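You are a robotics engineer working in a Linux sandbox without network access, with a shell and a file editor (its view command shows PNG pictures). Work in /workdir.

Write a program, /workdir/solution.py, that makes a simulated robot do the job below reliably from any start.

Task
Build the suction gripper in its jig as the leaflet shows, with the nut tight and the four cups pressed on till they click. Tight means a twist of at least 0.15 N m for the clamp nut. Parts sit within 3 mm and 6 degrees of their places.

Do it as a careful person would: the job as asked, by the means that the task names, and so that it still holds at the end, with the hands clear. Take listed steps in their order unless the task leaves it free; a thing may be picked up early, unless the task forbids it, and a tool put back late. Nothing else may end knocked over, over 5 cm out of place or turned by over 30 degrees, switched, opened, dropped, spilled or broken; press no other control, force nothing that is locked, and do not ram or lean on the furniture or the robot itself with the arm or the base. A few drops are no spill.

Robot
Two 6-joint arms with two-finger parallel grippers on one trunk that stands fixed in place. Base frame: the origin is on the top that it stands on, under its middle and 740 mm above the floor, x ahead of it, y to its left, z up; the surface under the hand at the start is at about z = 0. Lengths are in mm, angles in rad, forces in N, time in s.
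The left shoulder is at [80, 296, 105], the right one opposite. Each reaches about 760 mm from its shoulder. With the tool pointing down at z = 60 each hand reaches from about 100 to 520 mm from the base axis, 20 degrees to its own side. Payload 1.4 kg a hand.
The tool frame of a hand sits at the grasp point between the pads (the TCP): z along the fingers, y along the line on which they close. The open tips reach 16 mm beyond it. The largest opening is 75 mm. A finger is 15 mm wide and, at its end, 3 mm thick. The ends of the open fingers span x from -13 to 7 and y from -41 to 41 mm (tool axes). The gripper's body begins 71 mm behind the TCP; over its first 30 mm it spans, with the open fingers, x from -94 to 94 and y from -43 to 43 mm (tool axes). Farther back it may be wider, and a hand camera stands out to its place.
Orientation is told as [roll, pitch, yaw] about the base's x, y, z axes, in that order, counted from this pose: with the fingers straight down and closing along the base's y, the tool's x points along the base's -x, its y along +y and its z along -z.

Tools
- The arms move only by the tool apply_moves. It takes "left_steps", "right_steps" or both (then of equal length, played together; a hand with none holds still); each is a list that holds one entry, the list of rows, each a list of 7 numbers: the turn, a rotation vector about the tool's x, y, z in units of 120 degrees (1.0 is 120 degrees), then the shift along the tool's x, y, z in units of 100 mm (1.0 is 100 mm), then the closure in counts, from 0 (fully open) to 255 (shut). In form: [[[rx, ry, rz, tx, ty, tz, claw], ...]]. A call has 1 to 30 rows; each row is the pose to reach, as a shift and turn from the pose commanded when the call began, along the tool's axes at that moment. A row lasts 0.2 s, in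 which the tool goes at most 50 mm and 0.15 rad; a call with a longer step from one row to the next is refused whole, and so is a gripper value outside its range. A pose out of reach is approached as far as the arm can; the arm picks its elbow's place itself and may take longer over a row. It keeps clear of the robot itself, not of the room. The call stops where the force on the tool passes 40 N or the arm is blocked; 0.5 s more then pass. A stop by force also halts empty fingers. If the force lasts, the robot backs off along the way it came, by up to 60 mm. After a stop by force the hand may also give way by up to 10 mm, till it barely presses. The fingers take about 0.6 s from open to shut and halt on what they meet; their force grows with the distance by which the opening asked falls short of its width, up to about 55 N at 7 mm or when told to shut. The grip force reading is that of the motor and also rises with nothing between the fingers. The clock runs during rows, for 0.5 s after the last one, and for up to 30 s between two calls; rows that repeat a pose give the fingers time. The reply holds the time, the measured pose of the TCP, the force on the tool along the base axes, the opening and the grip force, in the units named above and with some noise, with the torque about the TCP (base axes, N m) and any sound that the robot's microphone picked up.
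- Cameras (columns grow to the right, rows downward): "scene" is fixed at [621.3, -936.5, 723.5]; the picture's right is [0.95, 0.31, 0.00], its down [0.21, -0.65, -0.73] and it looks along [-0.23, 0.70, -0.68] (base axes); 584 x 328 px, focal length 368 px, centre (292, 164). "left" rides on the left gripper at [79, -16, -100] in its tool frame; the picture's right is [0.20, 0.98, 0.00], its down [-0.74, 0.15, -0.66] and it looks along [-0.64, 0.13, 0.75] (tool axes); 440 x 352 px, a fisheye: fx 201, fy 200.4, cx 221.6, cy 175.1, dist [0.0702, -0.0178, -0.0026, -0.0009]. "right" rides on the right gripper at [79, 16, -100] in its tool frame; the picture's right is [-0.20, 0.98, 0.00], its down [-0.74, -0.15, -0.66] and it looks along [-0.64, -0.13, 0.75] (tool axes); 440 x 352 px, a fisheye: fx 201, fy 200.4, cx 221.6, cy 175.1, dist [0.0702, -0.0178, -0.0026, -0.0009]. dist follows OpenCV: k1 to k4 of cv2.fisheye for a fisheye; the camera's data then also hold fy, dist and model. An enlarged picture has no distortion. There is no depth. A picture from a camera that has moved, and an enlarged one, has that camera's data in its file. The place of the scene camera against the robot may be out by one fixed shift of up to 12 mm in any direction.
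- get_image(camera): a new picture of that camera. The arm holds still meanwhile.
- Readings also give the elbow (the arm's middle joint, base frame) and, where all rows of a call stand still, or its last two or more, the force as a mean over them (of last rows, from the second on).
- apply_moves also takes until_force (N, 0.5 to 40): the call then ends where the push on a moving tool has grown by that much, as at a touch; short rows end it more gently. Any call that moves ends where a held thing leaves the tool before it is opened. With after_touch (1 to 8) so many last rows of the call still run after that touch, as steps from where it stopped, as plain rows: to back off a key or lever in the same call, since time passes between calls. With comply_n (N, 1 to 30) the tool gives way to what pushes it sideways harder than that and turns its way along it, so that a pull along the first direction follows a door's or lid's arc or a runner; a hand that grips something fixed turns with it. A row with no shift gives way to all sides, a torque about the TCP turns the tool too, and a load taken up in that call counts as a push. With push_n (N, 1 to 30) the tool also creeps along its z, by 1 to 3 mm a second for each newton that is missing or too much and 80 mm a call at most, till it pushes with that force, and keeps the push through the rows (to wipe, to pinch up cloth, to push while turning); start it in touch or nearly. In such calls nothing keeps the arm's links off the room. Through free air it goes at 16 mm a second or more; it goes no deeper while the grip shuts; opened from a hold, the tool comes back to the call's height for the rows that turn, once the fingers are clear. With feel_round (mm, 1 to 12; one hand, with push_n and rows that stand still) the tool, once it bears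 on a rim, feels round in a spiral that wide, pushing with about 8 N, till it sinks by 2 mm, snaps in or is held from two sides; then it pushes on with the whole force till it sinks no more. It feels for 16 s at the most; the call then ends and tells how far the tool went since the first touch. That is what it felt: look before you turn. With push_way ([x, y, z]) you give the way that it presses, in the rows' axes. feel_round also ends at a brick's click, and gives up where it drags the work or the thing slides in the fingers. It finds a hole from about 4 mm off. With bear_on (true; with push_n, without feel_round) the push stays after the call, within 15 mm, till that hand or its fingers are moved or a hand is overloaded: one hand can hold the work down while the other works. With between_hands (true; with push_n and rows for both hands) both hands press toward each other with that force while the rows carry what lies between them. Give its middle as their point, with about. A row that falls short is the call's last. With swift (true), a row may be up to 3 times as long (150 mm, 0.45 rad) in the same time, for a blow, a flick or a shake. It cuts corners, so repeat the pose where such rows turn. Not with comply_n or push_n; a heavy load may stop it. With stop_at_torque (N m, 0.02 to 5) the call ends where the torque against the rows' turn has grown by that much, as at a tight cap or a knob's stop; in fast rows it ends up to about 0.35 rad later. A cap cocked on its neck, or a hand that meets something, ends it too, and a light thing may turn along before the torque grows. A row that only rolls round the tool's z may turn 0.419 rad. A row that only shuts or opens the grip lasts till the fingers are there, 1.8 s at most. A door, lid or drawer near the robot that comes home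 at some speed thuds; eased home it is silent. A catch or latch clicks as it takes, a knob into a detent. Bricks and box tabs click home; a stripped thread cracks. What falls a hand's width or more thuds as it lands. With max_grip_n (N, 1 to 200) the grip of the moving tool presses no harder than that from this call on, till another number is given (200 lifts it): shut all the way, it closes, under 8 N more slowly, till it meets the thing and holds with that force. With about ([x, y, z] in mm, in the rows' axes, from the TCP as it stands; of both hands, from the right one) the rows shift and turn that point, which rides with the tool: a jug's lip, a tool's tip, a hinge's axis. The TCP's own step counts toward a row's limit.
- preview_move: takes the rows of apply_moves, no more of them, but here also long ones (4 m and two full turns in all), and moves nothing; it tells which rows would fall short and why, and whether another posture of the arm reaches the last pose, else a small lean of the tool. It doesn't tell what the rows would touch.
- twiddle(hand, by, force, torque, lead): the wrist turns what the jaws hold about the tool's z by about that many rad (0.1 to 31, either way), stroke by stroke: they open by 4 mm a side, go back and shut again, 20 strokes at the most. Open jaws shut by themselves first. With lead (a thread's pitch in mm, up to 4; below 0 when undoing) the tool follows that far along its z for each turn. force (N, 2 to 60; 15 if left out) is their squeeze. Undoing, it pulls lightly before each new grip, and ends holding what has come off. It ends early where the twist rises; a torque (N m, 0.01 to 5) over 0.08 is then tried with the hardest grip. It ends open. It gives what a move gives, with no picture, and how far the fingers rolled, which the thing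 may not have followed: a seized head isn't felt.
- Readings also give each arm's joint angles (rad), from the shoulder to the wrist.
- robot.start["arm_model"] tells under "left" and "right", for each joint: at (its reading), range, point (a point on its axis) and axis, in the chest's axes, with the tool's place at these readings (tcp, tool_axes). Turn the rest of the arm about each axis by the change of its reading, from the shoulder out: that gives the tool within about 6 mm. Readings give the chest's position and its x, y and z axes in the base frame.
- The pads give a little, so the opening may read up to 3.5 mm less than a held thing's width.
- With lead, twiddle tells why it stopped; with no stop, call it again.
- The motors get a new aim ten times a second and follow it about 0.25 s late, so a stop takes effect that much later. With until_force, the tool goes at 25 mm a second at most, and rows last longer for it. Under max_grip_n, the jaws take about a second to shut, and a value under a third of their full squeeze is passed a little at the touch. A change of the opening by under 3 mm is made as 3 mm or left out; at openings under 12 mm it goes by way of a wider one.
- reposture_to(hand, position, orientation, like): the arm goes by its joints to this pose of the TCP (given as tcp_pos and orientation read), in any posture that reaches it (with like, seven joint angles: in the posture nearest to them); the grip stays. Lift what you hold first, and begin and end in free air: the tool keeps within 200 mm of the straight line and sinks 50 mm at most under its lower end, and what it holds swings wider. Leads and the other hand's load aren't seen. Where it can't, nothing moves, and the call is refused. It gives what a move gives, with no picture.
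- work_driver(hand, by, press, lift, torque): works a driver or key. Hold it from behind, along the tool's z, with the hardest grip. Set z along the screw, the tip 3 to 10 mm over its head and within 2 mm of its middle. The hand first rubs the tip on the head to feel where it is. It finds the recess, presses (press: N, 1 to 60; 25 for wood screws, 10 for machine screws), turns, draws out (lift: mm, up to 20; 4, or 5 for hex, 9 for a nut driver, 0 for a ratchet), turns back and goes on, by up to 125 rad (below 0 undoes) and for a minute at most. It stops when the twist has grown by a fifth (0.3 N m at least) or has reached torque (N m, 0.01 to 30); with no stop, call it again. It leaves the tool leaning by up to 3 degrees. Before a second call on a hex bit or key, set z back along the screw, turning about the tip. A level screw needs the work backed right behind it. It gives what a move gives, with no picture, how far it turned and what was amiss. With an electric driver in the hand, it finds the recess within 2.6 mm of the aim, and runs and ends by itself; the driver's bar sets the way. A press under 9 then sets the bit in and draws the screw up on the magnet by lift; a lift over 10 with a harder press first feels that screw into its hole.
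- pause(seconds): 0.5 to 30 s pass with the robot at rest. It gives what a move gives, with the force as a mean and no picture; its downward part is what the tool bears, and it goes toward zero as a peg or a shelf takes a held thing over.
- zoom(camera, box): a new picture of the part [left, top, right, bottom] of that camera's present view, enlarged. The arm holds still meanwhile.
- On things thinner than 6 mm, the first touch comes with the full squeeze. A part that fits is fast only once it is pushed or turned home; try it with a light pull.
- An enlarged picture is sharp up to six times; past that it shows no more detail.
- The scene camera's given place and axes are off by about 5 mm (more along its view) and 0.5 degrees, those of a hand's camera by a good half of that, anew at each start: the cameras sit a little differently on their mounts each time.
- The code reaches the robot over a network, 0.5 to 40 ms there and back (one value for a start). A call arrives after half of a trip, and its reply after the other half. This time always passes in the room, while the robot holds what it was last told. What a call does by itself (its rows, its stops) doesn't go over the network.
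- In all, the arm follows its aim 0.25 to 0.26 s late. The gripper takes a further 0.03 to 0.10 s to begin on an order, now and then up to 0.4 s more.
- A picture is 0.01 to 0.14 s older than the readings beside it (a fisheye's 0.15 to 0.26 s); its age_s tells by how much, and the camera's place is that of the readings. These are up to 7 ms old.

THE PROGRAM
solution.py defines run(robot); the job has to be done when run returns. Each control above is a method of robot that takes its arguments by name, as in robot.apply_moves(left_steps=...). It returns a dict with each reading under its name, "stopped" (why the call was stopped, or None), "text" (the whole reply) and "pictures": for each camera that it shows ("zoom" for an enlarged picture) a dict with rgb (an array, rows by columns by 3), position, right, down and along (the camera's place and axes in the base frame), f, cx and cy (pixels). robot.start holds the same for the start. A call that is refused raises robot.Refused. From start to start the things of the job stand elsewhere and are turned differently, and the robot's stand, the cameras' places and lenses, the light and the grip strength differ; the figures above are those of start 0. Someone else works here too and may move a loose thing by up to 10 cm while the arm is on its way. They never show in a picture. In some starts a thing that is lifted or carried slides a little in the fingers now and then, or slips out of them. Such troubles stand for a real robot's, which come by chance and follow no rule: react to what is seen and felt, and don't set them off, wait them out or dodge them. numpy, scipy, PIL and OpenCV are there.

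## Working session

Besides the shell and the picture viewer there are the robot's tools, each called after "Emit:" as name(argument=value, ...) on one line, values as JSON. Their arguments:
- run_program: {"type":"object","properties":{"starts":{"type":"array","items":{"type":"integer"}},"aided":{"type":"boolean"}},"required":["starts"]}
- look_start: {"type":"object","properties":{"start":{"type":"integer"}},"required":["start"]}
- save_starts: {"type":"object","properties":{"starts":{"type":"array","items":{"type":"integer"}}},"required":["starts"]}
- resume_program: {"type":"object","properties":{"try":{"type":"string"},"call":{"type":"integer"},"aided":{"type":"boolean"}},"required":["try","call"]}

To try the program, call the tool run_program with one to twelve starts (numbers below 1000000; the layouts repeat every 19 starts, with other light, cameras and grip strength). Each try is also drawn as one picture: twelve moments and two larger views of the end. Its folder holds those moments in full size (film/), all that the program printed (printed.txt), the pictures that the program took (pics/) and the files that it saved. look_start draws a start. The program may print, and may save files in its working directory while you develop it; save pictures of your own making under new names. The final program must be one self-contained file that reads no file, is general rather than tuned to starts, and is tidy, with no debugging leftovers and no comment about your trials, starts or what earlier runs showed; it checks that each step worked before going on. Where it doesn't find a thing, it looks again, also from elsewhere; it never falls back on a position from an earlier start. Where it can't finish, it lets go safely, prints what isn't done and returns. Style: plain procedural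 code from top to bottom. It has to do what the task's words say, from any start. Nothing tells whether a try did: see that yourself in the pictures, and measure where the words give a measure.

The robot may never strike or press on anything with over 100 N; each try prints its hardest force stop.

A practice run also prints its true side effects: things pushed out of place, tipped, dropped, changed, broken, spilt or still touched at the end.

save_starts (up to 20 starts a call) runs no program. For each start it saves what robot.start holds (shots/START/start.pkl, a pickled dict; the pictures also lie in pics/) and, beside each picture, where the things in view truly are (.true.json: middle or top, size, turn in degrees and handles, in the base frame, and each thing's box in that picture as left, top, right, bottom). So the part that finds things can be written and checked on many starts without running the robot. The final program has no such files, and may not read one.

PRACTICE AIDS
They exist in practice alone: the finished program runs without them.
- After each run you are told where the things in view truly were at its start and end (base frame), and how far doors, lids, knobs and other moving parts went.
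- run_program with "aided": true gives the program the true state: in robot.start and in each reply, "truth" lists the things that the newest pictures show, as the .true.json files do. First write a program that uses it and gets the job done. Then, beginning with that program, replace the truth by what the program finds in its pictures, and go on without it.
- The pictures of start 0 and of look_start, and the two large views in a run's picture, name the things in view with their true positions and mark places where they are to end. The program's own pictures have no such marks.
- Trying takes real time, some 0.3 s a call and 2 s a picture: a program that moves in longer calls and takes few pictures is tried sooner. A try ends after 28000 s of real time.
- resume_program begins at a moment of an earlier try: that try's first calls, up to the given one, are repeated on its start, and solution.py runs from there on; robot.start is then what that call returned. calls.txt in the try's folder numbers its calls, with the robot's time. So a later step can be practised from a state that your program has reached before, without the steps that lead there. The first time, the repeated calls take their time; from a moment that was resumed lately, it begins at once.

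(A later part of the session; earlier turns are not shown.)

```bash
cd /workdir && cat src/30_vision.py src/35_find.py
```

```text
# ------------------------------------------------------------------ vision

def prepared(picture, pose=None):
    """Adds the camera's pose and the picture as lightness and two white-balanced colour planes."""
    told = shift(picture["position"])
    told[:3, :3] = Rotation.from_matrix(np.c_[picture["right"], picture["down"], picture["along"]]).as_matrix()
    rgb, white = picture["rgb"], np.ones(3, np.float32)
    sample = np.float32(rgb[::4, ::4].reshape(-1, 3))
    sample = sample[(np.ptp(sample, axis=1) < 0.3 * sample.max(1)) & (sample.min(1) > 25) & (sample.max(1) < 250)]
    if len(sample) > 200:
        white = np.median(sample / sample.mean(1, keepdims=True), axis=0)
    return dict(picture, told=told, pose=told if pose is None else pose, white=white, planes=planes_of(rgb / white),
                size=rgb.shape[1::-1], tints={})


def planes_of(rgb):
    return rgb @ np.array([[0.3, 1, 0.5], [0.55, -1, 0.5], [0.15, 0, -1]], np.float32)


def project(picture, points):
    """Pixels of points given in the camera's own axes."""
    x, y, z = np.moveaxis(np.asarray(points, float), -1, 0)
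    if picture.get("model") == "fisheye":
        r = np.hypot(x, y) + 1e-9
        t = np.minimum(np.arctan2(r, z), 1.4)
        scale = t * np.polyval([*picture["dist"][::-1], 1], t * t) / r
    else:
        scale = 1 / np.maximum(z, 1e-3)
    return np.stack([picture["f"] * scale * x + picture["cx"] - 0.5,
                     picture.get("fy", picture["f"]) * scale * y + picture["cy"] - 0.5], -1)


def pixels(picture, points):
    return project(picture, moved(inv(picture["pose"]), points))


def inside(picture, uv, border=2.0):
    return np.all((uv >= border) & (uv <= np.array(picture["size"]) - 1 - border), axis=-1)


def sampled(image, uv):
    flat = np.ascontiguousarray(uv, np.float32).reshape(-1, uv.shape[-2], 2)
    values = cv2.remap(image, flat, None, cv2.INTER_LINEAR, borderMode=cv2.BORDER_REPLICATE)
    return values.reshape(uv.shape[:-1] + image.shape[2:])


def cast(eye, rays, bodies):
    """Distance to, and shaded colour of, what each ray meets among (shape, pose) bodies."""
    depth, colour = np.full(len(rays), 1e9), np.tile(np.array(TABLE, float), (len(rays), 1))
    for shape, T in bodies:
        origin, local = moved(inv(T), eye), rays @ T[:3, :3]
        for part in shape:
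            towards = part["middle"] - origin
            near = np.flatnonzero((local @ towards) ** 2 > towards @ towards - part["radius"] ** 2)
            if not len(near):
                continue
            slope = local[near] @ part["normals"].T
            t = (part["offsets"] - part["normals"] @ origin) / np.where(np.abs(slope) < 1e-9, 1e-9, slope)
            entries = np.where(slope < -1e-9, t, -1e9)
            enter, leave = entries.max(1), np.where(slope >= -1e-9, t, 1e9).min(1)
            hit = (enter < leave) & (enter > 0) & (enter < depth[near])
            up = part["normals"][entries.argmax(1)[hit]] @ T[2, :3]
            depth[near[hit]] = enter[hit]
            colour[near[hit]] = part["colour"] * (0.62 + 0.38 * np.maximum(up, -0.5))[:, None]
    return depth, colour


def outline(picture, shape, T, others, most=500, faint=False):
    """Visible edge points of a shape: own coordinates, normals in the picture, and the change of colour across.

    With faint, it includes the stretches of the silhouette that have much the colour of what lies behind.
    """
    eye = picture["pose"][:3, 3]
    edges = np.vstack([np.c_[part["edges"], np.full(len(part["edges"]), part["sharp"])] for part in shape])
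    sight = moved(inv(T), eye) - edges[:, :3]
    front = np.c_[np.sum(sight * edges[:, 6:9], 1), np.sum(sight * edges[:, 9:12], 1)] > 0
    crease = front.all(1) & (np.sum(edges[:, 6:9] * edges[:, 9:12], 1) < 0.6)
    edges = edges[(front[:, 0] != front[:, 1]) | crease]
    edges = edges[inside(picture, pixels(picture, moved(T, edges[:, :3])), 4)]
    edges = edges[np.linspace(0, len(edges) - 1, min(len(edges), 2 * most)).astype(int)]
    points, along = moved(T, edges[:, :3]), edges[:, 3:6] @ T[:3, :3].T
    reach = norm(points - eye)
    across = unit(np.cross(along, points - eye))
    uv = pixels(picture, points)
    tangent = unit(pixels(picture, points + 0.1 * along) - uv)
    normal = np.c_[-tangent[:, 1], tangent[:, 0]]
    px_per_mm = np.sum((pixels(picture, points + 0.1 * across) - uv) * normal, 1) / 0.1
    aside = across / np.where(np.abs(px_per_mm) < 1e-3, 1e-3, px_per_mm)[:, None]
    rays = unit(points - eye + np.array([-2.5, -0.3, 0.3, 2.5])[:, None, None] * aside)
    depth, colour = cast(eye, rays.reshape(-1, 3), [(shape, T), *others])
    depth, colour = depth.reshape(4, -1), planes_of(colour.reshape(4, -1, 3))
    change = colour[2] - colour[1]
    clean = np.maximum(norm(colour[0] - colour[1]), norm(colour[3] - colour[2])) < 0.45 * np.maximum(norm(change), 12)
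    marked = np.where(np.ptp(depth[1:3], axis=0) > 4, faint | (norm(change) > 12), edges[:, 13] * norm(change) > 12)
    keep = clean & marked & (depth[1:3].max(0) > reach - 0.3 - norm(aside))
    return edges[keep, :3] - edges[keep, 12:13] * [0, 0, 1], normal[keep], change[keep]


def responses(picture, uv, normal, change, reach):
    """How strongly the picture shows the expected change at each half pixel along the normals.

    With no change given, any counts, lightness most: that is exact on shiny things, whose rims lose their colour.
    """
    steps = np.arange(-reach - 2, reach + 2.1, 0.5)
    line = uv[:, None] + steps[:, None] * normal[:, None]
    tangent = np.c_[-normal[:, 1], normal[:, 0]][:, None]
    profile = sum(sampled(picture["planes"], line + k * tangent) for k in (-1.2, 0, 1.2)) / 3
    slope = ndimage.gaussian_filter1d(profile, 1.8, axis=1, order=1) * 2
    if change is None:
        response = norm(slope * [1, 0.35, 0.35])
    else:
        coloured = norm(change[:, 1:]) > 25
        response = np.einsum("nsc,nc->ns", slope, unit(change * np.where(coloured[:, None], [0.05, 1, 1], [1, 0, 0])))
        response[~coloured] -= 0.5 * norm(slope[~coloured][..., 1:])
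    response[~inside(picture, line, 1)] = 0
    return steps[4:-4], response[:, 4:-4]


def matches(picture, uv, normal, change, reach):
    """Offset along each normal to the likeliest edge, and its strength."""
    steps, response = responses(picture, uv, normal, change, reach)
    peak = (response[:, 1:-1] > response[:, :-2]) & (response[:, 1:-1] >= response[:, 2:])
    merit = np.where(peak, np.minimum(response[:, 1:-1], 25) * np.exp(-(steps[1:-1] / reach) ** 2), 0)
    best, rows = merit.argmax(1) + 1, np.arange(len(uv))
    a, b, c = response[rows, best - 1], response[rows, best], response[rows, best + 1]
    return steps[best] + 0.25 * np.clip((a - c) / np.minimum(a - 2 * b + c, -1e-6), -1, 1), np.where(merit.max(1) > 0, b, 0)


def fit_pose(pictures, shape, T0, spread, others=(), reaches=(8, 4, 2.5), frame=None, start=np.zeros(6), most=500, finish=()):
    """Moves a shape until its edges lie on those in the pictures.

    spread says how far it may be from T0, in mm and rad along the axes of frame (its own, if none is given).
    Returns the pose, the share of its edges that were found, their number, and the pose's covariance.
    """
    frame = T0 if frame is None else frame
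    x, rest = np.array(start, float), inv(frame) @ T0
    prior, nudges = np.diag(1 / np.square(spread)), np.diag([0.01] * 3 + [1e-4] * 3)
    share, count, stiffness = 0.0, 0, prior
    for stage, reach in enumerate([*reaches, *finish]):
        T, found = frame @ motion(x) @ rest, []
        for picture in pictures:
            points, normal, change = outline(picture, shape, T, others, most, stage >= len(reaches))
            if len(points):
                uv = pixels(picture, moved(T, points))
                offset, strength = matches(picture, uv, normal, change if stage < len(reaches) else None, reach)
                found.append((picture, points, normal, np.sum(uv * normal, 1) + offset, strength))
        if not found:
            return T, 0.0, 0, inv(prior)
        strength = np.concatenate([f[4] for f in found])
        trust = np.clip((strength - 1) / 3, 0, 1)

        def misses(v):
            P = frame @ motion(v) @ rest
            return np.concatenate([np.sum(pixels(f[0], moved(P, f[1])) * f[2], 1) - f[3] for f in found])

        for scale in np.geomspace(0.6 * reach, max(0.15 * reach, 0.5), 4):
            miss = misses(x)
            J = np.array([(misses(x + nudge) - miss) / nudge.sum() for nudge in nudges])
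            weight = trust / (1 + (miss / scale) ** 2) ** 2 / (2 * scale) ** 2
            stiffness = (J * weight) @ J.T + prior
            x = x - np.linalg.solve(stiffness, (J * weight) @ miss + prior @ x)
        good = (np.abs(misses(x)) < 0.48 * reach) & (strength > 1.8)
        share, count = good.mean(), int(good.sum())
    return frame @ motion(x) @ rest, share, count, inv(stiffness)


def narrowing(picture, kind, T, reach):
    """How far to seek a thing's edges (pixels) in each round of a fit, beginning with reach (mm)."""
    scale = scale_at(picture, moved(T, KINDS[kind]["middle"]))
    last = max(2.5, KINDS[kind].get("rough", 0.55) * scale)
    first = max(1.2 * last, reach * scale)
    return np.geomspace(first, last, 3 + int(np.log2(first / last)))


# ----------------------------------------------------------- finding things

HUES = {"red": (-14, 11, 0.5), "orange": (13, 33, 0.5), "brass": (35, 58, 0.42), "green": (61, 170, 0.3), "blue": (195, 230, 0.5)}
ENOUGH = {"light": 0.25, "dark": 0.35, "busy": 0.2}  # how much a thing has to stand out; 0.5 for a colour


def tint_of(rgb, tint):
    """How much each pixel has of a colour, of lightness or of darkness."""
    hue, saturation, value = cv2.split(cv2.cvtColor(rgb.astype(np.float32), cv2.COLOR_RGB2HSV))
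    if tint in HUES:
        low, high, least = HUES[tint]
        off = np.abs(wrap(hue - (low + high) / 2, 360)) - (high - low) / 2
        return np.clip(0.5 - off / 4, 0, 1) * np.clip((saturation - least) * 8 + 0.5, 0, 1) * (value > 12)
    return np.log(value + 4) * (-1 if tint == "dark" else 1)


def tint_map(picture, tint, px_per_mm):
    """A picture's map of one tint; "busy" is fine detail, such as a spring's wire."""
    blur = 2 ** np.clip(np.round(np.log2(0.6 * px_per_mm) * 2) / 2, -0.5, 2) if tint == "busy" else 0.7
    if (tint, blur) not in picture["tints"]:
        picture["tints"] = {key: values for key, values in picture["tints"].items() if key[0] == tint}
        if tint == "busy":
            light = np.log(picture["planes"][..., 0] + 4)
            detail = np.abs(cv2.GaussianBlur(light, (0, 0), blur) - cv2.GaussianBlur(light, (0, 0), 2.5 * blur))
            values = np.clip(cv2.GaussianBlur(detail, (0, 0), 1.5 * blur) / 0.05, 0, 1)
        else:
            strips = np.array_split(picture["rgb"], 1 + picture["rgb"].size // 1500000)
            values = np.vstack([tint_of(cv2.GaussianBlur(strip / picture["white"], (0, 0), blur), tint) for strip in strips])
        picture["tints"][tint, blur] = np.float32(values)
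    return picture["tints"][tint, blur]


def open_view(picture, bodies):
    """1 where none of the bodies covers the picture."""
    mask = np.ones(picture["size"][::-1], np.uint8)
    for shape, T in bodies:
        for part in shape:
            corners = moved(inv(picture["pose"]) @ T, part["corners"])
            ahead, behind = corners[corners[:, 2] > 10], corners[corners[:, 2] <= 10]
            a, b = np.repeat(ahead, len(behind), 0), np.tile(behind, (len(ahead), 1))
            corners = np.vstack([ahead, a + (b - a) * (10 - a[:, 2:]) / (b[:, 2:] - a[:, 2:])])
            if len(corners):
                cv2.fillConvexPoly(mask, cv2.convexHull(np.clip(project(picture, corners), -3e4, 3e4).astype(np.int32)), 0)
    return cv2.copyMakeBorder(mask[1:-1, 1:-1], 1, 1, 1, 1, cv2.BORDER_CONSTANT).astype(np.float32)


def shrunk(mask, rim):
    return cv2.erode(mask, np.ones((2 * int(rim) + 1,) * 2, np.uint8))


def rays_through(picture, uv):
    local = np.concatenate([(uv + 0.5 - [picture["cx"], picture["cy"]]) / picture["f"], np.ones_like(uv[..., :1])], -1)
    return unit(local @ picture["pose"][:3, :3].T)


def at_height(picture, uv, z):
    eye, ray = picture["pose"][:3, 3], rays_through(picture, uv)
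    return eye + ray * (z - eye[2]) / ray[..., 2:]


def scale_at(picture, point):
    return picture["f"] / max(moved(inv(picture["pose"]), point)[2], 20)


def blobs(picture, mask, kind, centre, reach, height, least=0.03):
    """Spots at a height over the table where a blob of the kind's tint and size shows, the clearest first."""
    size, tint = KINDS[kind]["size"], KINDS[kind]["tint"]
    step = np.clip(size / 5, 2.5, 6)
    line = np.arange(-reach - 2 * size, reach + 2 * size, step)
    grid = np.stack([*np.meshgrid(centre[0] + line, centre[1] + line), np.full((len(line),) * 2, height)], -1)
    uv = pixels(picture, grid)
    scale = scale_at(picture, [*centre[:2], 0])
    seen = sampled(shrunk(mask, (3 + 2.5 * scale) * (tint == "busy")), uv)  # the edges of other things are busy too
    values = sampled(tint_map(picture, tint, scale), uv) * seen
    (inner, cover), (outer, wide) = [[cv2.GaussianBlur(m, (0, 0), k * size / step) for m in (values, seen)] for k in (0.45, 1.4)]
    merit = np.where((cover > 0.3) & (norm(grid[..., :2] - centre[:2]) < reach), inner / (cover + 1e-6) - outer / (wide + 1e-6), 0)
    peaks = (merit == ndimage.maximum_filter(merit, int(1.5 * size / step) | 1)) & (merit > least)
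    return grid[peaks][np.argsort(-merit[peaks])]


def slide(picture, mask, kind, T, reach):
    """Slides a thing's silhouette over its map; returns how well it stands out at best, and the pose there."""
    shape, tint = KINDS[kind]["shape"], KINDS[kind]["tint"]
    middle = moved(T, KINDS[kind]["middle"])
    scale = scale_at(picture, middle)
    corners = pixels(picture, moved(T, np.vstack([part["corners"] for part in shape])))
    low, high = corners.min(0), corners.max(0)
    cell = (high - low).max() / 36
    rim, spare = 4, int(np.clip(reach * scale / cell, 2, 40))
    uv = np.stack(np.meshgrid(*[np.arange(a - (rim + spare) * cell, b + (rim + spare) * cell, cell) for a, b in zip(low, high)]), -1)
    rays = rays_through(picture, uv[spare:-spare, spare:-spare])
    depth, colour = cast(picture["pose"][:3, 3], rays.reshape(-1, 3), [(shape, T)])
    body = (depth < 1e8).reshape(rays.shape[:2]).astype(np.uint8)
    around = cv2.dilate(body, np.ones((2 * rim - 1,) * 2, np.uint8)) - body
    if tint != "busy":
        shown = tint_of(colour.reshape(rays.shape), tint)
        body = body * (shown > shown[0, 0] + 0.3)
    seen = shrunk(sampled(mask, uv), 2.5 * scale / cell * (tint == "busy"))
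    values = sampled(tint_map(picture, tint, scale), uv) * seen
    (inner, cover), (outer, wide) = [[cv2.matchTemplate(m, np.float32(w / max(w.sum(), 1)), cv2.TM_CCORR) for m in (values, seen)]
                                     for w in (body, around)]
    merit = np.where((cover > 0.45) & (wide > 0.3), (inner / (cover + 1e-6) - outer / (wide + 1e-6)) * np.minimum(cover + 0.3, 1), -1)
    row, column = np.unravel_index(merit.argmax(), merit.shape)
    there = at_height(picture, pixels(picture, middle) + (np.array([column, row]) - spare) * cell, middle[2])
    return merit.max(), shift(there - middle) @ T


def find(picture, kind, centre, reach, hiding, rests=(np.eye(4),), most=1, sureness=2.0):
    """The things of a kind within reach of a spot, as (how well it fits, how well it stands out, pose), the surest first.

    hiding are the bodies that may cover them; sureness is how well the table's height is known (mm).
    """
    about, mask, found = KINDS[kind], open_view(picture, hiding), []
    height = np.mean([moved(rest, about["middle"])[2] for rest in rests])
    for blob in blobs(picture, mask, kind, np.asarray(centre, float), reach, height)[:3 * most + (12 if kind == "spring" else 3)]:
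        trials = []
        for rest in rests:
            folds = 1 if is_lying(rest) else about["folds"]
            poses = turn(2, np.arange(0, 2 * np.pi / folds - 0.01, np.pi / 12) if folds else [0]) @ rest
            tried = [slide(picture, mask, kind, shift(*(blob - moved(T, about["middle"]))[:2]) @ T, 0.8 * about["size"] + 2 + 10 * is_lying(rest))
                     for T in poses]
            trials += sorted(tried, key=lambda trial: -trial[0])[:2]
        least, fits = max(ENOUGH.get(about["tint"], 0.5), 0.85 * max(standing for standing, _ in trials)), []
        for standing, T in trials:
            if standing > least:
                T, share = settle_on_table(picture, kind, T, hiding, 0.08 * about["size"] + 2, sureness)
                fits.append((share, standing, T))
        if fits:
            share, standing, T = max(fits, key=lambda fit: fit[0])
            if all(norm(T[:2, 3] - other[:2, 3]) > about["size"] for _, _, other in found):
                found.append((share, standing, T))
    return sorted(found, key=lambda f: -f[0])


def edge_maps(picture, hiding, cell):
    """For each of eight directions, how near each cell (so many pixels wide) is to an edge that no known body accounts for."""
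    slopes = np.stack(np.gradient(cv2.GaussianBlur(picture["planes"] * np.float32([1, 0.5, 0.5]), (0, 0), 1.3), axis=(1, 0)), -1)
    known = np.zeros((8, *slopes.shape[:2]), np.float32)
    for shape, T in hiding:
        points, normal, _ = outline(picture, shape, T, hiding, faint=True) if any(len(part["edges"]) for part in shape) else [[]] * 3
        for point, n in zip(points, normal):
            ends = pixels(picture, moved(T, point)) + np.outer((-4, 4), [-n[1], n[0]]) * cell / 2
            for k in direction_of(n) + np.arange(-1, 2):
                cv2.line(known[k % 8], *ends.astype(int), 1, int(2.5 * cell))
    maps = []
    for a, accounted in zip(np.arange(8) * np.pi / 8, known):
        across, along = norm(slopes @ np.float32([np.cos(a), np.sin(a)])), norm(slopes @ np.float32([-np.sin(a), np.cos(a)]))
        edge = np.clip((across - 1.5 * along - 0.6 * cv2.GaussianBlur(across, (0, 0), 5) - 0.3) / 1.5, 0, 1 - 0.7 * accounted)
        edge = cv2.dilate(cv2.GaussianBlur(edge, (0, 0), 1), np.ones((int(1.5 * cell) | 1,) * 2, np.uint8))
        maps.append(cv2.resize(cv2.GaussianBlur(edge, (0, 0), 0.7 * cell), None, fx=1 / cell, fy=1 / cell, interpolation=cv2.INTER_AREA))
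    return np.array(maps)


def direction_of(normal):
    return np.round(np.arctan2(normal[..., 1], normal[..., 0]) * 8 / np.pi).astype(int) % 8


def slide_edges(picture, maps, cell, kind, T, reach):
    """Slides a thing's edges over edge maps by up to reach cells; returns how well they match at best, and the pose there."""
    points, normal, _ = outline(picture, KINDS[kind]["shape"], T, [], 60, True)
    wide, merit = np.pad(maps, ((0, 0), (reach, reach + 1), (reach, reach + 1))), np.zeros((2 * reach + 1,) * 2)
    for (u, v), k in zip(np.int32((pixels(picture, moved(T, points.reshape(-1, 3))) + 0.5) / cell), direction_of(normal)):
        merit += wide[k, v:v + 2 * reach + 1, u:u + 2 * reach + 1]
    row, column = np.unravel_index(merit.argmax(), merit.shape)
    middle = moved(T, KINDS[kind]["middle"])
    there = at_height(picture, pixels(picture, middle) + (np.array([column, row]) - reach) * cell, middle[2])
    return merit.max() / (len(points) + 20), shift(there - middle) @ T


def ridges_of(image, blur):
    return np.tanh(cv2.GaussianBlur(image, (0, 0), blur) - cv2.GaussianBlur(image, (0, 0), 3 * blur))


def fit_coil(picture, T, hiding):
    """Moves a spring over the table until its wire lies on the bright ridges of a picture; returns its pose and how well it fits."""
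    px = scale_at(picture, T[:3, 3])
    ridges = ridges_of(np.log(picture["planes"][..., 0] + 4) / 0.08, max(0.5 * px, 0.5)) * shrunk(open_view(picture, hiding), 2.5 * px)
    for swing, swings, twist, twists, spare in ((1.45, 15, 2.7, 7, 24), (0.12, 3, 0.6, 3, 8), (0.05, 3, 0.25, 3, 3)):
        middle, trials = moved(T, KINDS["spring"]["middle"]), []
        centre, line = pixels(picture, middle), np.arange(-40 - spare, 41 + spare) * px / 2
        window = sampled(ridges, centre + np.stack(np.meshgrid(line, line), -1))
        power = np.sqrt(cv2.matchTemplate(window ** 2, np.ones((81, 81), np.float32), cv2.TM_CCORR) + 20)
        for yaw, spin in itertools.product(np.linspace(-swing, swing, swings) if is_lying(T) else [0], np.linspace(-twist, twist, twists)):
            P, wire = shift(middle) @ turn(2, yaw) @ shift(-middle) @ T @ turn(2, spin), np.zeros((81, 81), np.uint8)
            course = 40 + (pixels(picture, moved(P, COIL) + [0, 0, 0.3]) - centre) * 2 / px
            cv2.polylines(wire, [np.int32(16 * course)], False, 255, 2, cv2.LINE_AA, 4)
            model = ridges_of(np.float32(wire) / 38, max(1, 1 / px))
            _, merit, _, place = cv2.minMaxLoc(cv2.matchTemplate(window, model / norm(model.ravel()), cv2.TM_CCORR) / power)
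            trials.append((merit, shift(at_height(picture, centre + (np.array(place) - spare) * px / 2, middle[2]) - middle) @ P))
        merit, T = max(trials, key=lambda trial: trial[0])
    return T, 1.75 * merit


def match_print(picture, mask, T, reach):
    """Slides the leaflet's print over a picture; returns how well it matches at best, and the leaflet's pose there."""
    def spots(spare):
        return np.stack(np.meshgrid(np.arange(-210 - spare, 211 + spare, 5), np.arange(-spare, 301 + spare, 5), 0), -1)[:, :, 0]

    x, y, _ = np.moveaxis(spots(0), -1, 0)
    model = ridges_of(np.float32(sum(ink * (x > a) * (x < b) * (y > c) * (y < d) for a, b, c, d, ink in PRINT)) / 3, 1.5)
    model, uv = model / norm(model.ravel()), pixels(picture, moved(T @ SHEET, spots(reach)))
    seen = shrunk(sampled(mask, uv), 1)
    window = ridges_of(5 * sampled(tint_map(picture, "dark", 1), uv), 1.5) * seen
    power = (cv2.matchTemplate(window ** 2, np.ones_like(model), cv2.TM_CCORR) + 20) * (cv2.matchTemplate(seen, model ** 2, cv2.TM_CCORR) + 0.5)
    _, merit, _, place = cv2.minMaxLoc(cv2.matchTemplate(window, model, cv2.TM_CCORR) / np.sqrt(power / 1.5))
    middle, there = moved(T @ SHEET, [[0, 150, 0], [*(5 * np.array(place) - reach + [0, 150]), 0]])
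    return merit, shift(at_height(picture, pixels(picture, there), middle[2]) - middle) @ T


def settle_on_table(picture, kind, T, hiding, reach, sureness, thorough=False):
    """Fits a thing that rests on a level surface and lies within reach (mm) of T; returns its pose and how well it fits."""
    if kind == "spring":
        return fit_coil(picture, T, hiding)
    lean = 0.03 if is_lying(T) else sureness / 800
    spread = [2 * reach, 2 * reach, sureness, lean, lean, 0.3 if KINDS[kind]["folds"] or is_lying(T) else 1e-4]
    starts = [T, T @ turn(2, np.pi)] if kind == "ejector" else [T]  # its dark body alone doesn't tell which way round it is
    best = T, 0.0
    for x, y in ((0, 0), (1, 0), (-1, 0), (0, 1), (0, -1)):
        for P in shift(x * reach, y * reach) @ np.array(starts):
            fit = fit_pose([picture], KINDS[kind]["shape"], P, spread, hiding, narrowing(picture, kind, P, reach),
                           shift(moved(P, KINDS[kind]["middle"])))
            best = max(best, fit[:2], key=lambda fit: fit[1])
        if best[1] > 0.75 or not thorough:
            break
    return best
```

```bash
cd /workdir && cat src/50_survey.py
```

```text
# ------------------------------------------------------------------ looking

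STOCK = {"hub": 1, "stem": 4, "long arm": 1, "short arm": 1, "ejector": 1, "nut": 1, "spring": 4, "cup": 4, "tray": 1}
TABLE_MIDDLE, TABLE_REACH = np.array([350.0, 0.0]), 760


def things(kind=None, state=None):
    return [t for t in S["things"] if kind in (None, t["kind"]) and state in (None, t["state"])]


def add_thing(kind, pose, state="loose"):
    S["things"].append(dict(kind=kind, pose=pose, state=state, failures=[], strayed=S["handled"]))
    log("add", kind, vector(pose)[:3], np.degrees(yaw_of(pose)))  # dev
    return S["things"][-1]


def forget(thing):
    """Strikes off a part that is not where it was thought to be; the next search begins there."""
    S["things"] = [other for other in S["things"] if other is not thing]
    S["lost at"], thing["state"] = thing["pose"][:3, 3], "lost"
    log("FORGET", thing["kind"], thing["pose"][:3, 3])  # dev


def bodies(camera, but=(), margin=None):
    """All that a camera may see, as (shape, pose); with a margin, as hulls that are so much too big."""
    found = []
    for thing in S["things"]:
        about = KINDS[thing["kind"]]
        if about["shape"] and thing["state"] != "held" and not any(thing is b for b in but):
            found.append((about["shape"] if margin is None else filled(about["hulls"], margin), thing["pose"]))
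    for hand in HANDS:
        arm = S[hand]
        found.append((fingers(arm["gap"]), tool_at(hand)) if hand == camera else (filled(arm_hulls(hand), 8), np.eye(4)))
        if arm["load"] and not any(arm["load"] is b for b in but):
            found.append((KINDS[arm["load"]["kind"]]["shape"], tool_at(hand) @ arm["grip"]))
    return found


def peek(camera, points, margin=10.0):
    """An enlarged picture that takes in the points and so many mm round them."""
    lens = S["scene"] if camera == "scene" else S[camera]["fisheye"]
    pose = S["scene error"] @ lens["told"] if camera == "scene" else tool_at(camera) @ S[camera]["lens"]
    local = moved(inv(pose), np.reshape(points, (-1, 3)))
    uv, extra = project(lens, local), (margin * lens["f"] / norm(local))[:, None]
    limit = np.array(lens["size"])
    low, high = np.clip((uv - extra).min(0), 0, limit), np.clip((uv + extra).max(0), 0, limit)
    side = np.clip((high - low).max(), 60, 300)
    corner = np.clip((low + high - side) / 2, 0, limit - side)
    reply = S["robot"].zoom(camera=camera, box=[int(v) for v in (*corner, *(corner + side))])
    return prepared(reply["pictures"]["zoom"], pose)


def scene_picture():
    """The scene camera's view of the table at four times its size, pieced together."""
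    whole = prepared(S["robot"].get_image(camera="scene")["pictures"]["scene"])
    width, height = np.array(whole["size"]) // 4
    rgb = cv2.resize(whole["rgb"][:4 * height, :4 * width], None, fx=4, fy=4)
    spots = pixels(whole, table_spots(40))
    for i, j in np.unique((spots[inside(whole, spots, 0)] // [width, height]).astype(int).clip(0, 3), axis=0):
        box = [int(v) for v in (i * width, j * height, (i + 1) * width, (j + 1) * height)]
        tile = cv2.resize(S["robot"].zoom(camera="scene", box=box)["pictures"]["zoom"]["rgb"], (4 * width, 4 * height))
        area = rgb[4 * box[1]:4 * box[3], 4 * box[0]:4 * box[2]]
        area[:] = np.minimum(tile * (area.mean((0, 1)) / tile.mean((0, 1))) + 0.5, 255)
    picture = prepared(dict(whole, rgb=rgb, f=4 * whole["f"], cx=4 * whole["cx"], cy=4 * whole["cy"]))
    return dict(picture, pose=S["scene error"] @ picture["told"])


def table_spots(step):
    """Spots on the table that a hand can reach."""
    spots = np.stack(np.meshgrid(np.arange(-60, 800, step), np.arange(-720, 721, step), 0.0), -1).reshape(-1, 3)
    reach = np.array([norm(spots[:, :2] - S[hand]["base"][:2]) for hand in HANDS]).min(0)
    return spots[(reach > 110) & (reach < 740)]


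def parked(hand, swing):
    return np.array([swing * np.sign(S[hand]["base"][1]), -0.45, 1.9, 1.45, 0, 0])


def park_swings(hand):
    """The swings at which an arm can wait, those that hide least from the scene camera first."""
    whole, spots = S["scene"], table_spots(25)
    weight, swings = np.exp(-(norm(spots[:, :2] - [330, 0]) / 350) ** 2), np.array([0.9, 1.2, 1.5, 1.9, 2.3])
    seen = [weight @ sampled(open_view(whole, [(filled(arm_hulls(hand, parked(hand, swing))), np.eye(4))]), pixels(whole, spots))
            for swing in swings]
    return swings[np.argsort(-np.array(seen) / weight.sum() + 0.02 * np.abs(swings - 1.5))]


def draw_back(hand, swing):
    """Folds an arm and swings it aside; nothing on the table has to be known for that."""
    folded = parked(hand, swing)
    return follow(hand, spaced(hand, [S[hand]["q"], np.r_[S[hand]["q"][0], folded[1:]], folded], 38, 0.115), 75)


def find_jig(camera, picture, centre, reach):
    """Adds the jig if a picture shows it; the scene camera is levelled by it."""
    found = find(picture, "jig", centre, reach, bodies(camera, margin=8), sureness=12)
    log("jig", camera, [f[:2] for f in found])  # dev
    if found and found[0][0] > 0.6:
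        seen = fit_pose([picture], KINDS["jig"]["shape"], found[0][2], [5, 5, 8, 0.006, 0.006, 0.02], bodies(camera))[0]
        jig = on_table("jig", shift(0.5 * (at_height(picture, pixels(picture, seen[:3, 3]), 0) - seen[:3, 3])) @ seen)
        picture["pose"] = jig @ inv(seen) @ picture["pose"]
        S["jig"], S["adrift"] = add_thing("jig", jig, "fixed"), camera != "scene"
        if camera == "scene":
            S["scene error"] = jig @ inv(seen)


def find_jig_and_leaflet():
    """Finds both: with the scene camera, or else with the hands' cameras from high up. Returns the scene camera's picture."""
    for choice in range(2):
        for hand in HANDS:
            draw_back(hand, park_swings(hand)[choice])
        overview = scene_picture()
        S["overview"] = open_view(S["scene"], bodies("scene", margin=10))
        if not things("jig"):
            find_jig("scene", overview, TABLE_MIDDLE, 450)
        if things("jig"):
            find_leaflet("scene", overview)
        if things("leaflet"):
            return overview
    for (shoulder, elbow), swing, hand in itertools.product(((-0.42, 1.62), (-0.55, 1.45)), (0.3, -0.4, 1.0), HANDS):
        if not things("leaflet") and go_to(hand, np.r_[parked(hand, swing)[0], shoulder, elbow, 1.45, 0, 0], 75):
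            picture = peek(hand, moved(tool_at(hand), [[x, y, 300] for x in (-200, 120) for y in (-300, 300)]))
            if not things("jig"):
                find_jig(hand, picture, at_height(picture, np.array(picture["size"]) / 2, 0), 300)
                if things("jig"):
                    find_leaflet("scene", overview)
            if things("jig") and not things("leaflet"):
                find_leaflet(hand, picture)
    return overview


def find_leaflet(camera, picture):
    """Adds the leaflet, and the wall behind it, if a picture shows its print facing the jig."""
    jig, mask = S["jig"]["pose"], open_view(picture, bodies(camera, margin=8))
    fits = [match_print(picture, mask, P @ shift(0, behind) @ turn(2, yaw), 240)
            for P in twins("jig", jig) for behind in (260, 340, 420) for yaw in np.arange(-0.6, 0.61, 0.15)]
    for reach, swing, count in ((60, 0.08, 8), (20, 0.04, 4), (10, 0.02, 2)):
        fits = sorted([fit for fit in fits if moved(inv(fit[1]), jig[:3, 3])[1] < -200], key=lambda fit: -fit[0])[:count]
        fits = [max((match_print(picture, mask, T @ turn(2, yaw), reach) for yaw in (-swing, 0, swing)), key=lambda fit: fit[0])
                for _, T in fits]
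    merit, T = max(fits, key=lambda fit: fit[0], default=(0, None))
    log("leaflet", merit)  # dev
    if merit > 0.47:
        add_thing("leaflet", T, "fixed")
        add_thing("wall", T, "fixed")
        place_wall()


def place_wall():
    """The wall runs behind the leaflet, square to the jig; to be safe it is taken as a finger's width nearer."""
    T = things("leaflet")[0]["pose"]
    things("wall")[0]["pose"] = upright(T[0, 3], T[1, 3], yaw_of(nearest_twin("jig", S["jig"]["pose"], T))) @ shift(0, 92)


def jig_guesses(picture, hiding):
    """Where the jig may be in a picture from a camera that is turned and shifted by more than is known; the likeliest first."""
    jig, eye, mask, guesses = S["jig"]["pose"], picture["pose"][:3, 3], open_view(picture, hiding), []
    for yaw, farther in itertools.product((-0.12, 0, 0.12), (-0.14, -0.07, 0, 0.07, 0.14)):
        T = shift(farther * (jig[:3, 3] - eye)) @ jig @ turn(2, yaw)
        standing, P = slide(picture, mask, "jig", T, 70)
        swing = np.cross(*[unit(moved(pose, KINDS["jig"]["middle"]) - eye) for pose in (T, P)])
        guesses.append((standing, shift(eye) @ motion([0, 0, 0, *swing]) @ shift(-eye) @ T))
    return [T for _, T in sorted(guesses, key=lambda guess: -guess[0])]


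def sight_jig(hand, sighting):
    """Measures the jig in a picture from a hand's camera; returns whether it was seen well."""
    arm, jig, shape = S[hand], S["jig"]["pose"], KINDS["jig"]["shape"]
    tool = tool_at(hand, sighting["q"])
    picture, hiding = dict(sighting["picture"], pose=tool @ arm["lens"]), [(fingers(75), tool)]

    def fitted(T, reach):
        reaches = np.geomspace(max(reach * scale_at(picture, T[:3, 3]), 6), 2.5, 6)
        return fit_pose([picture], shape, T, [20, 20, 20, 0.1, 0.1, 0.1], hiding, reaches)

    best = fitted(picture["pose"] @ sighting["seen"], 4) if "seen" in sighting else fitted(jig, 10)
    for T in [jig, *jig_guesses(picture, hiding)[:4]] if best[1] < 0.85 else []:
        if best[1] < 0.85:
            best = max(best, fitted(T, 15), fitted(T, 7), key=lambda fit: fit[1])
    T, share, count, doubt = best
    log("sight jig", hand, round(share, 2), count, round(picture["f"]), vector(inv(jig) @ T) * [1, 1, 1, 1000, 1000, 1000], np.sqrt(np.diag(doubt)) * [1, 1, 1, 1000, 1000, 1000])  # dev
    if share < 0.85: show("jig", picture, [(shape, T)], hiding)  # dev
    doubt = 2 * doubt + np.diag(np.square([0.5, 0.5, 0.3, 0.001, 0.001, 0.002]))
    sighting.update(seen=inv(picture["pose"]) @ T, weight=np.linalg.cholesky(inv(doubt)))
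    return share > 0.75 and count > 60


def viewpoints(hand, swings, count):
    """Random arm angles at which the hand points downward, well clear of all things."""
    angles = S["dice"].uniform([swings[0], -0.6, 0.7, 0, -0.6, -1.9], [swings[1], 1.2, 2.5, 1.45, 0.6, 1.9], (count, 6))
    tools = tool_at(hand, angles)
    able = (tools[:, 2, 2] < -0.65) & (tools[:, 2, 3] > 120) & (tools[:, 2, 3] < 330)
    room, lowest = clearance(tools[able], gripper_balls(hand, 75), surroundings(hand) + KINDS["mast"]["hulls"], 60)
    return angles[able][(room > 55) & (lowest > 110) & (own_room(hand, angles[able], 75) > 5)]


def in_view(hand, angles, points):
    """For each set of angles: which points the hand's camera shows clear of the fingers, and the way to them."""
    tools = tool_at(hand, angles)
    sight = points - (tools @ S[hand]["lens"])[:, None, :3, 3]
    local = sight @ tools[:, :3, :3]
    ahead, aside = np.arctan2(-local[..., 0], local[..., 2]), np.arctan2(np.abs(local[..., 1]), norm(local[..., ::2]))
    return (ahead > 0) & (ahead < 0.6) & (aside < 0.6), sight


def jig_views(hand, count):
    """Arm angles, as unlike as may be, from which the hand's camera has a good view of the jig."""
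    jig = S["jig"]["pose"]
    way = jig[:2, 3] - S[hand]["base"][:2]
    angles = viewpoints(hand, np.arctan2(way[1], way[0]) + np.array([-0.7, 0.7]), 30000)
    shown, sight = in_view(hand, angles, moved(jig, [[x, y, 23] for x in (-120, 0, 120) for y in (-82, 0, 82)]))
    distance = norm(sight[:, 4])
    good = (shown.mean(1) > 0.6) & (distance < max(300, norm(way) - 170)) & (sight[:, 4, 2] < -0.55 * distance)
    angles, merit = angles[good], (shown.mean(1) + distance / 400 - 0.1 * norm(angles[:, 4:]))[good]
    log("views", len(angles))  # dev
    views = [angles[merit.argmax()]] if len(angles) else []
    while 0 < len(views) < count:
        views.append(angles[np.argmax(norm((angles[:, None] - views) * [2, 1.5, 1.5, 1.5, 1.5, 0.7]).min(1))])
    return views


def learn_lens(hand, pictures):
    """Finds how a hand's camera truly sits, from its view of the open fingers."""
    arm = S[hand]
    own, shape, lens = [dict(picture, pose=arm["told lens"]) for picture in pictures], fingers(75), arm["told lens"]
    spread = [4, 4, 8, 0.005, 0.005, 0.005]
    fits = [fit_pose(own[:2], shape, np.eye(4), spread, (), (20, 10, 5, 2.5), lens, [x, 0, z, 0, 0, 0], 60)
            for x, z in itertools.product((-4, 0, 4), (-8, 0, 8))]
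    start = vector(inv(lens) @ max(fits, key=lambda fit: fit[1])[0] @ lens)
    T, share, _, _ = fit_pose(own, shape, np.eye(4), spread, (), (5, 3, 2.5), lens, start, 150)
    log("lens", hand, np.round([f[1] for f in fits], 2), share, vector(T) * [1, 1, 1, 1000, 1000, 1000])  # dev
    show("lens", own[0], [(fingers(75), T)], [])  # dev
    arm["lens"] = inv(T) @ arm["told lens"]
    adopt(hand, arm["errors"])


def anchor_jig(hand):
    """Moves a jig that only a hand's camera has found so that this arm stands where it is told to."""
    arm = S[hand]
    drift = upright(*(arm["base"][:2] + arm["errors"][7:9]), arm["errors"][0] + arm["errors"][12]) @ shift(*-arm["base"][:2])
    S["jig"]["pose"], S["adrift"] = inv(drift) @ S["jig"]["pose"], False
    log("anchor", milli(drift), S["jig"]["pose"][:3, 3])  # dev
    arm["errors"][[0, 7, 8, 12]] = 0
    learn_errors(hand)
    place_wall()


def calibrate(hand, count):
    """Learns an arm's errors from views of the jig. Returns whether there were enough."""
    arm, views, sightings, close_ups = S[hand], jig_views(hand, count), [], []
    while views:
        view = views.pop(np.argmin(norm(np.array(views) - arm["q"])) if sightings else 0)
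        if not go_to(hand, view, 75):
            continue
        margin = 50 if len(arm["sightings"]) < 2 else 15
        sightings.append(dict(q=arm["q"], picture=peek(hand, corners_of("jig", S["jig"]["pose"]), margin)))
        if len(close_ups) < 4:
            close_ups.append(peek(hand, moved(tool_at(hand), [[0, 45, 10], [0, -45, 10]])))
        if sight_jig(hand, sightings[-1]):
            arm["sightings"].append(sightings[-1])
            learn_errors(hand)
    if arm["sightings"]:
        learn_lens(hand, close_ups)
        arm["sightings"] = [sighting for sighting in sightings if sight_jig(hand, sighting)]
    if len(arm["sightings"]) < 3:
        return False
    learn_errors(hand)
    if S["adrift"]:
        anchor_jig(hand)
    log(hand, "errors", arm["errors"][:6] * 1000, arm["errors"][6:] * ([1] * 4 + [1000] * 3 + [1] * 3 + [1000] * 3), "rms", S["rms"], len(arm["sightings"]))  # dev
    return True


def label_side():
    """Finds the jig's axes as the leaflet has them, with the label toward -x."""
    patch, ink = np.stack(np.meshgrid(np.arange(-108, -35, 0.5), np.arange(-74, -54, 0.5), 23.0), -1)[:, :, 0], np.zeros(2)
    sightings = [sighting for hand in HANDS for sighting in S[hand]["sightings"]]
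    for sighting, side in itertools.product(sightings, (0, 1)):
        picture = sighting["picture"]
        uv = project(picture, moved(sighting["seen"] @ turn(2, side * np.pi), patch))
        light = sampled(np.log(picture["planes"][..., 0] + 4), uv)
        detail = np.abs(light - cv2.GaussianBlur(light, (0, 0), 4)) * inside(picture, uv)
        ink[side] += np.minimum(detail, 0.05).mean()
    log("label", ink * 1000)  # dev
    for sighting in sightings:
        del sighting["picture"]
    S["front"] = S["jig"]["pose"] @ turn(2, np.pi * ink.argmax())


def missing():
    return [kind for kind, count in STOCK.items() if len(things(kind)) < count]


def past_jig(picture, kind, hiding):
    """A picture in whose map of a kind's tint the jig's top is as blank as the table, and its mask; parts on the jig show in it."""
    tint, jig = KINDS[kind]["tint"], S["jig"]["pose"]
    mask = open_view(picture, [body for body in hiding if body[1] is not jig] + [(KINDS["jig"]["shape"][2:], jig)])
    top = mask * (1 - open_view(picture, [(block(-117, 117, -79, 79, 22, 23, WHITE, 10, marks=0), jig)])) > 0
    table = mask * open_view(picture, [(filled(KINDS["jig"]["hulls"], 3), jig)]) > 0
    values = tint_map(picture, tint, 1).copy()
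    ground, blank = (np.median(np.append(values[area], 0)) for area in (table, top))
    values[top] = ground + np.minimum(1.5 * np.abs(values[top] - blank), 1)
    return dict(picture, tints={(tint, 0.7): values}), np.float32(top | table)


def refit(picture, kind, T, hiding, reach):
    """Fits a part that rests within reach (mm) of T. Returns how well it stands out, how well it fits, and its pose."""
    view = past_jig(picture, kind, hiding) if is_perched(kind, T) else (picture, open_view(picture, hiding))
    standing, slid = slide(*view, kind, T, reach)
    near = 0.03 * KINDS[kind]["size"] + 2.5
    best = settle_on_table(picture, kind, slid, hiding, near, 1.0, thorough=True)
    if best[1] < 0.75 and norm(slid[:3, 3] - T[:3, 3]) > near:
        best = max(best, settle_on_table(picture, kind, T, hiding, near, 1.0), key=lambda fit: fit[1])
    return standing, best[1], best[0]


def fine_fit(picture, kind, T, hiding, perched=False):
    """Fits a resting part as exactly as may be. Returns its pose, the share of its edges that were found, and their number."""
    rough, lean = "rough" in KINDS[kind], 0.03 if is_lying(T) or perched else 0.004
    return fit_pose([picture], KINDS[kind]["shape"], on_table(kind, T) if rough and not perched else T,
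                    [4, 4, 0.7 if rough else 4, lean, lean, 0.05], hiding, [], shift(moved(T, KINDS[kind]["middle"])),
                    finish=narrowing(picture, kind, T, 1.6 if rough else 1.3))[:3]


def lodged(picture, kind, T, hulls):
    """Moves a part along its line of sight to the lowest place at which it sinks neither into the table nor into the hulls."""
    middle = moved(T, KINDS[kind]["middle"])
    sight = middle - picture["pose"][:3, 3]
    poses = np.array([shift(sight * (z - middle[2]) / sight[2]) for z in range(5, 110, 2)]) @ T
    return poses[np.argmax(np.minimum(*clearance(poses, load_balls(kind, np.eye(4)), hulls, 5.0)) > -1)]


def fit_perched(picture, kind, T, hiding, hulls):
    """Seeks a pose, at any slant, in which a part that shows near T rests on the hulls. Returns as fine_fit."""
    dice, size, middle, rests = S["dice"], KINDS[kind]["size"], KINDS[kind]["middle"], rests_of(kind)
    cell = max((1.3 + size / 60) * scale_at(picture, moved(T, middle)), 2)
    maps = edge_maps(picture, hiding, cell)

    def tried(P, swing, reach):
        pivot = shift(moved(P, middle))
        P = pivot @ motion([0, 0, 0, *dice.normal(0, swing, 3)]) @ inv(pivot) @ P
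        return slide_edges(picture, maps, cell, kind, lodged(picture, kind, P, hulls), reach)

    starts = [shift(moved(T, middle) - moved(P, middle)) @ P for rest in rests for P in turn(2, np.arange(0, 6.28, 0.07 * len(rests))) @ rest]
    trials = [tried(T, 0, 4)] + [tried(P, swing, 25) for P in starts for swing in (0, 0.15, 0.3)]
    for swing, count in ((0.15, 30), (0.1, 16), (0.05, 8)):
        trials = [max([trial] + [tried(trial[1], k * swing, 5) for k in (0, 0.5, 0.5, 1, 1, 1)], key=lambda trial: trial[0])
                  for trial in sorted(trials, key=lambda trial: -trial[0])[:count]]
    fits = []
    for standing, P in trials:
        P = fit_pose([picture], KINDS[kind]["shape"], P, [5, 5, 4, 0.1, 0.1, 0.1], hiding, [], shift(moved(P, middle)), most=150,
                     finish=narrowing(picture, kind, P, 0.02 * size + 3))[0]
        P, share, count = fine_fit(picture, kind, P, hiding, True)
        room = clearance(P[None], load_balls(kind, np.eye(4)), hulls)[0][0]
        log("      perch", kind, round(float(standing), 2), round(float(share), 2), count, moved(P, middle), round(np.degrees(lean_of(P))), round(room), round(heights(kind, P)[0]))  # dev
        if abs(room) < 7 and heights(kind, P)[0] > -5 and is_perched(kind, P):
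            fits.append((nearest_twin(kind, P, on_table(kind, P)), share, count))
    return max(fits, key=lambda fit: fit[1] * fit[2], default=(T, 0.0, 0))


def refit_strayed(picture, kind, T, hiding, but):
    """Fits a part that may have fallen over or onto something: that pose counts which accounts for most edges.

    Returns how well it fits, and the pose.
    """
    centre = moved(T, KINDS[kind]["middle"])
    rivals = [P for rest in rests_of(kind) for _, _, P in find(picture, kind, centre[:2], 35, hiding, [rest])[:1]]
    fits = [refit(picture, kind, on_table(kind, P), hiding, 10)[1:] for P in [T, *rivals]]
    log("   rests", kind, [(round(float(b), 2), round(np.degrees(lean_of(P)))) for b, P in fits])  # dev
    worths = [share if kind == "spring" else np.prod(fine_fit(picture, kind, P, hiding)[1:]) for share, P in fits]
    share, P = fits[np.argmax(worths)]
    hulls = [one for one in all_hulls(but) if distances(centre, one) < KINDS[kind]["size"] + 70]
    if hulls and kind != "spring":
        perch, better, count = fit_perched(picture, kind, T, hiding, hulls)
        log("   perched?", kind, round(float(share), 2), round(max(worths)), "vs", round(float(better), 2), round(better * count))  # dev
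        if better > 0.6 and better * count > 1.15 * max(worths):
            log("PERCHED", kind, moved(perch, KINDS[kind]["middle"]), round(np.degrees(lean_of(perch))))  # dev
            return better, perch
    return share * is_free(kind, P, but), on_table(kind, P)


def spot(camera, picture, kind, centre, reach, most, but=()):
    """The poses of up to most parts of a kind that a picture shows; a close-up settles what is doubtful."""
    rests, wide, poses = rests_of(kind)[:None if S["handled"] else 1], bodies(camera, but, margin=2), []
    found = find(picture, kind, centre, reach, wide, rests, most, sureness=3)
    log("stock", camera, kind, [(round(float(a), 2), round(float(b), 2), *T[:2, 3].round().astype(int).tolist(), round(np.degrees(lean_of(T)))) for a, b, T in found])  # dev
    if kind == "spring":  # its wire is too fine to be sure of from afar
        found = [(0.5, standing, T) for share, standing, T in sorted(found, key=lambda f: -f[0] - f[1]) if share + standing > 0.82]
    found = [(share, T) for share, _, T in found if share > 0.35 and is_free(kind, T, but)][:most + 2]
    if S["handled"] and kind in GRIPS and kind != "spring":  # it may have dropped onto something
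        marks = blobs(*past_jig(picture, kind, wide), kind, np.asarray(centre, float), reach, 30, 0.12)[:2]
        found += [(0.0, shift(mark - KINDS[kind]["middle"])) for mark in marks]
        log("   marks", marks.round().tolist())  # dev
    for share, T in found:
        if len(poses) < most and (share < 0.7 or S["handled"]):
            close_up, hiding = peek(camera, corners_of(kind, T), 25 + 0.5 * KINDS[kind]["size"] * (share == 0)), bodies(camera, but)
            share, T = refit_strayed(close_up, kind, T, hiding, but) if S["handled"] else refit(close_up, kind, on_table(kind, T), hiding, 10)[1:]
            log("   close-up", kind, round(float(share), 2), T[:2, 3], round(np.degrees(lean_of(T))))  # dev
            if S["handled"]: show("close-up " + kind, close_up, [(KINDS[kind]["shape"], T)], hiding)  # dev
        if share > 0.6:
            poses.append(T if S["handled"] else on_table(kind, T))
    return poses[:most]


def take_stock(camera, picture, centre, reach):
    """Adds the missing parts that a picture shows."""
    for kind in sorted(missing(), key=lambda kind: KINDS[kind]["tint"] not in HUES):
        for T in spot(camera, picture, kind, centre, reach, STOCK[kind] - len(things(kind))):
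            if is_free(kind, T):
                add_thing(kind, T)


def is_free(kind, T, but=()):
    """Whether a thing could stand there, beside all else that is known."""
    centre = moved(T, KINDS[kind]["middle"])[None]
    return all(distances(centre, one)[0] > (-3 if is_perched(kind, T) and S["handled"] else 3) for one in all_hulls(but))


def search(kinds):
    """Looks over the table with the hands' cameras, from one place after another, until no part of these kinds is missing.

    It begins near where a part was lost, or else with what the scene camera could not see.
    """
    near, S["lost at"] = S["lost at"], None
    spots = moved(S["front"], np.stack(np.meshgrid(np.arange(-600, 601, 25), np.arange(-380, 330, 25), 15), -1).reshape(-1, 3))
    spots = spots[np.all([distances(spots, one) > 5 for one in thing_hulls(things(state="loose"))], axis=0)]
    worth = np.exp(-(norm((moved(inv(S["front"]), spots)) / [520, 300, 1e9])) ** 4)
    if near is None:
        worth *= 1 - 0.7 * sampled(S["overview"], pixels(S["scene"], spots))
    else:
        worth = 0.01 * worth + np.exp(-(norm(spots[:, :2] - near[:2]) / 130) ** 2)
    views = []
    for hand in HANDS:
        angles = viewpoints(hand, (-2.3, 2.3), 7000)
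        shown, sight = in_view(hand, angles, spots)
        views += [(hand, q, good) for q, good in zip(angles, shown & (norm(sight) < 400) & (sight[..., 2] < -0.6 * norm(sight)))]
    for _ in range(30):
        if not set(missing()) & set(kinds):
            break
        hand, q, good = views.pop(np.argmax([worth[good].sum() * (1 + 0.4 * (hand == S["working"])) for hand, _, good in views]))
        if good.any() and go_to(hand, q, 75):
            picture = peek(hand, spots[good], 25)
            log("search", hand, spots[good].mean(0), good.sum(), round(worth.sum()), missing())  # dev
            take_stock(hand, picture, spots[good].mean(0)[:2], 260)
            worth[good] *= 0.5 - 0.38 * sampled(open_view(picture, bodies(hand)), pixels(picture, spots[good]))


def make_room(hand, goal=None):
    """Parks the other arm before this one sets to work, on the side away from the angles that it goes to."""
    other, S["working"] = other_of(hand), hand
    if goal is not None:
        tools, balls = tool_at(hand, goal)[None], gripper_balls(hand, 75)
        rests = np.array([parked(other, swing) + [0, out, -out, 0, 0, 0] for out in (0, 0.65) for swing in (1.5, 0.9, 2.2, 0.3)])
        room, _ = clearance(tool_at(other, rests), gripper_balls(other, 75), thing_hulls())
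        rests = [S[other]["rest"], *rests[(room > 15) & (own_room(other, rests, 75) > 3)]]
        S[other]["rest"] = max(rests, key=lambda q: clearance(tools, balls, arm_hulls(other, q)[2:], 110.0)[0][0])
    if norm(S[other]["q"] - S[other]["rest"]) < 0.2:
        return True
    if norm(tool_at(hand)[:2, 3] - S[other]["base"][:2]) < 330:
        travel(hand, S[hand]["rest"])
    return travel(other, S[other]["rest"], 75)


def go_to(hand, goal, gap=None):
    return not np.isnan(goal).any() and make_room(hand, goal) and travel(hand, goal, gap)


def begin(robot):
    S.update(robot=robot, things=[], heard="", working=None, handled=False, dice=np.random.default_rng(0),
             scene=prepared(robot.start["pictures"]["scene"]))
    S["scene error"], S["lost at"] = np.eye(4), None
    for hand in HANDS:
        shoulder = robot.start["arm_model"][hand]["point"]
        base = np.array([*shoulder[0][:2], robot.start["chest position"][2]])
        S[hand] = dict(base=base, bias=np.zeros(6), claw=0, load=None, sightings=[], levels=[], way=[],
                       fisheye=prepared(robot.start["pictures"][hand]))
    note(robot.start)
    for hand in HANDS:
        arm = S[hand]
        arm["lens"] = arm["told lens"] = inv(forward(hand, arm["q"])) @ arm["fisheye"]["told"]
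        adopt(hand, np.zeros(len(DOUBT)))
    for hand in HANDS:
        S[hand]["rest"] = parked(hand, park_swings(hand)[0])
        reset_aim(hand)
    add_thing("mast", np.eye(4), "fixed")


def survey():
    """Finds all things and learns both arms' errors. Returns what stands in the way of the job, if anything."""
    picture = find_jig_and_leaflet()
    if not things("leaflet"):
        return "the jig or the leaflet was not found"
    if not S["adrift"]:
        take_stock("scene", picture, TABLE_MIDDLE, TABLE_REACH)
    S["main"] = min(HANDS, key=lambda hand: norm(S["jig"]["pose"][:2, 3] - S[hand]["base"][:2]))
    for hand in sorted(HANDS, key=lambda hand: (hand == S["main"]) != S["adrift"]):
        if not calibrate(hand, 10 if hand == S["main"] else 7):
            return "the %s arm could not be measured against the jig" % hand
    things("mast")[0]["pose"] = upright(*np.mean([S[hand]["errors"][7:9] for hand in HANDS], axis=0))
    label_side()
    search(STOCK)
```

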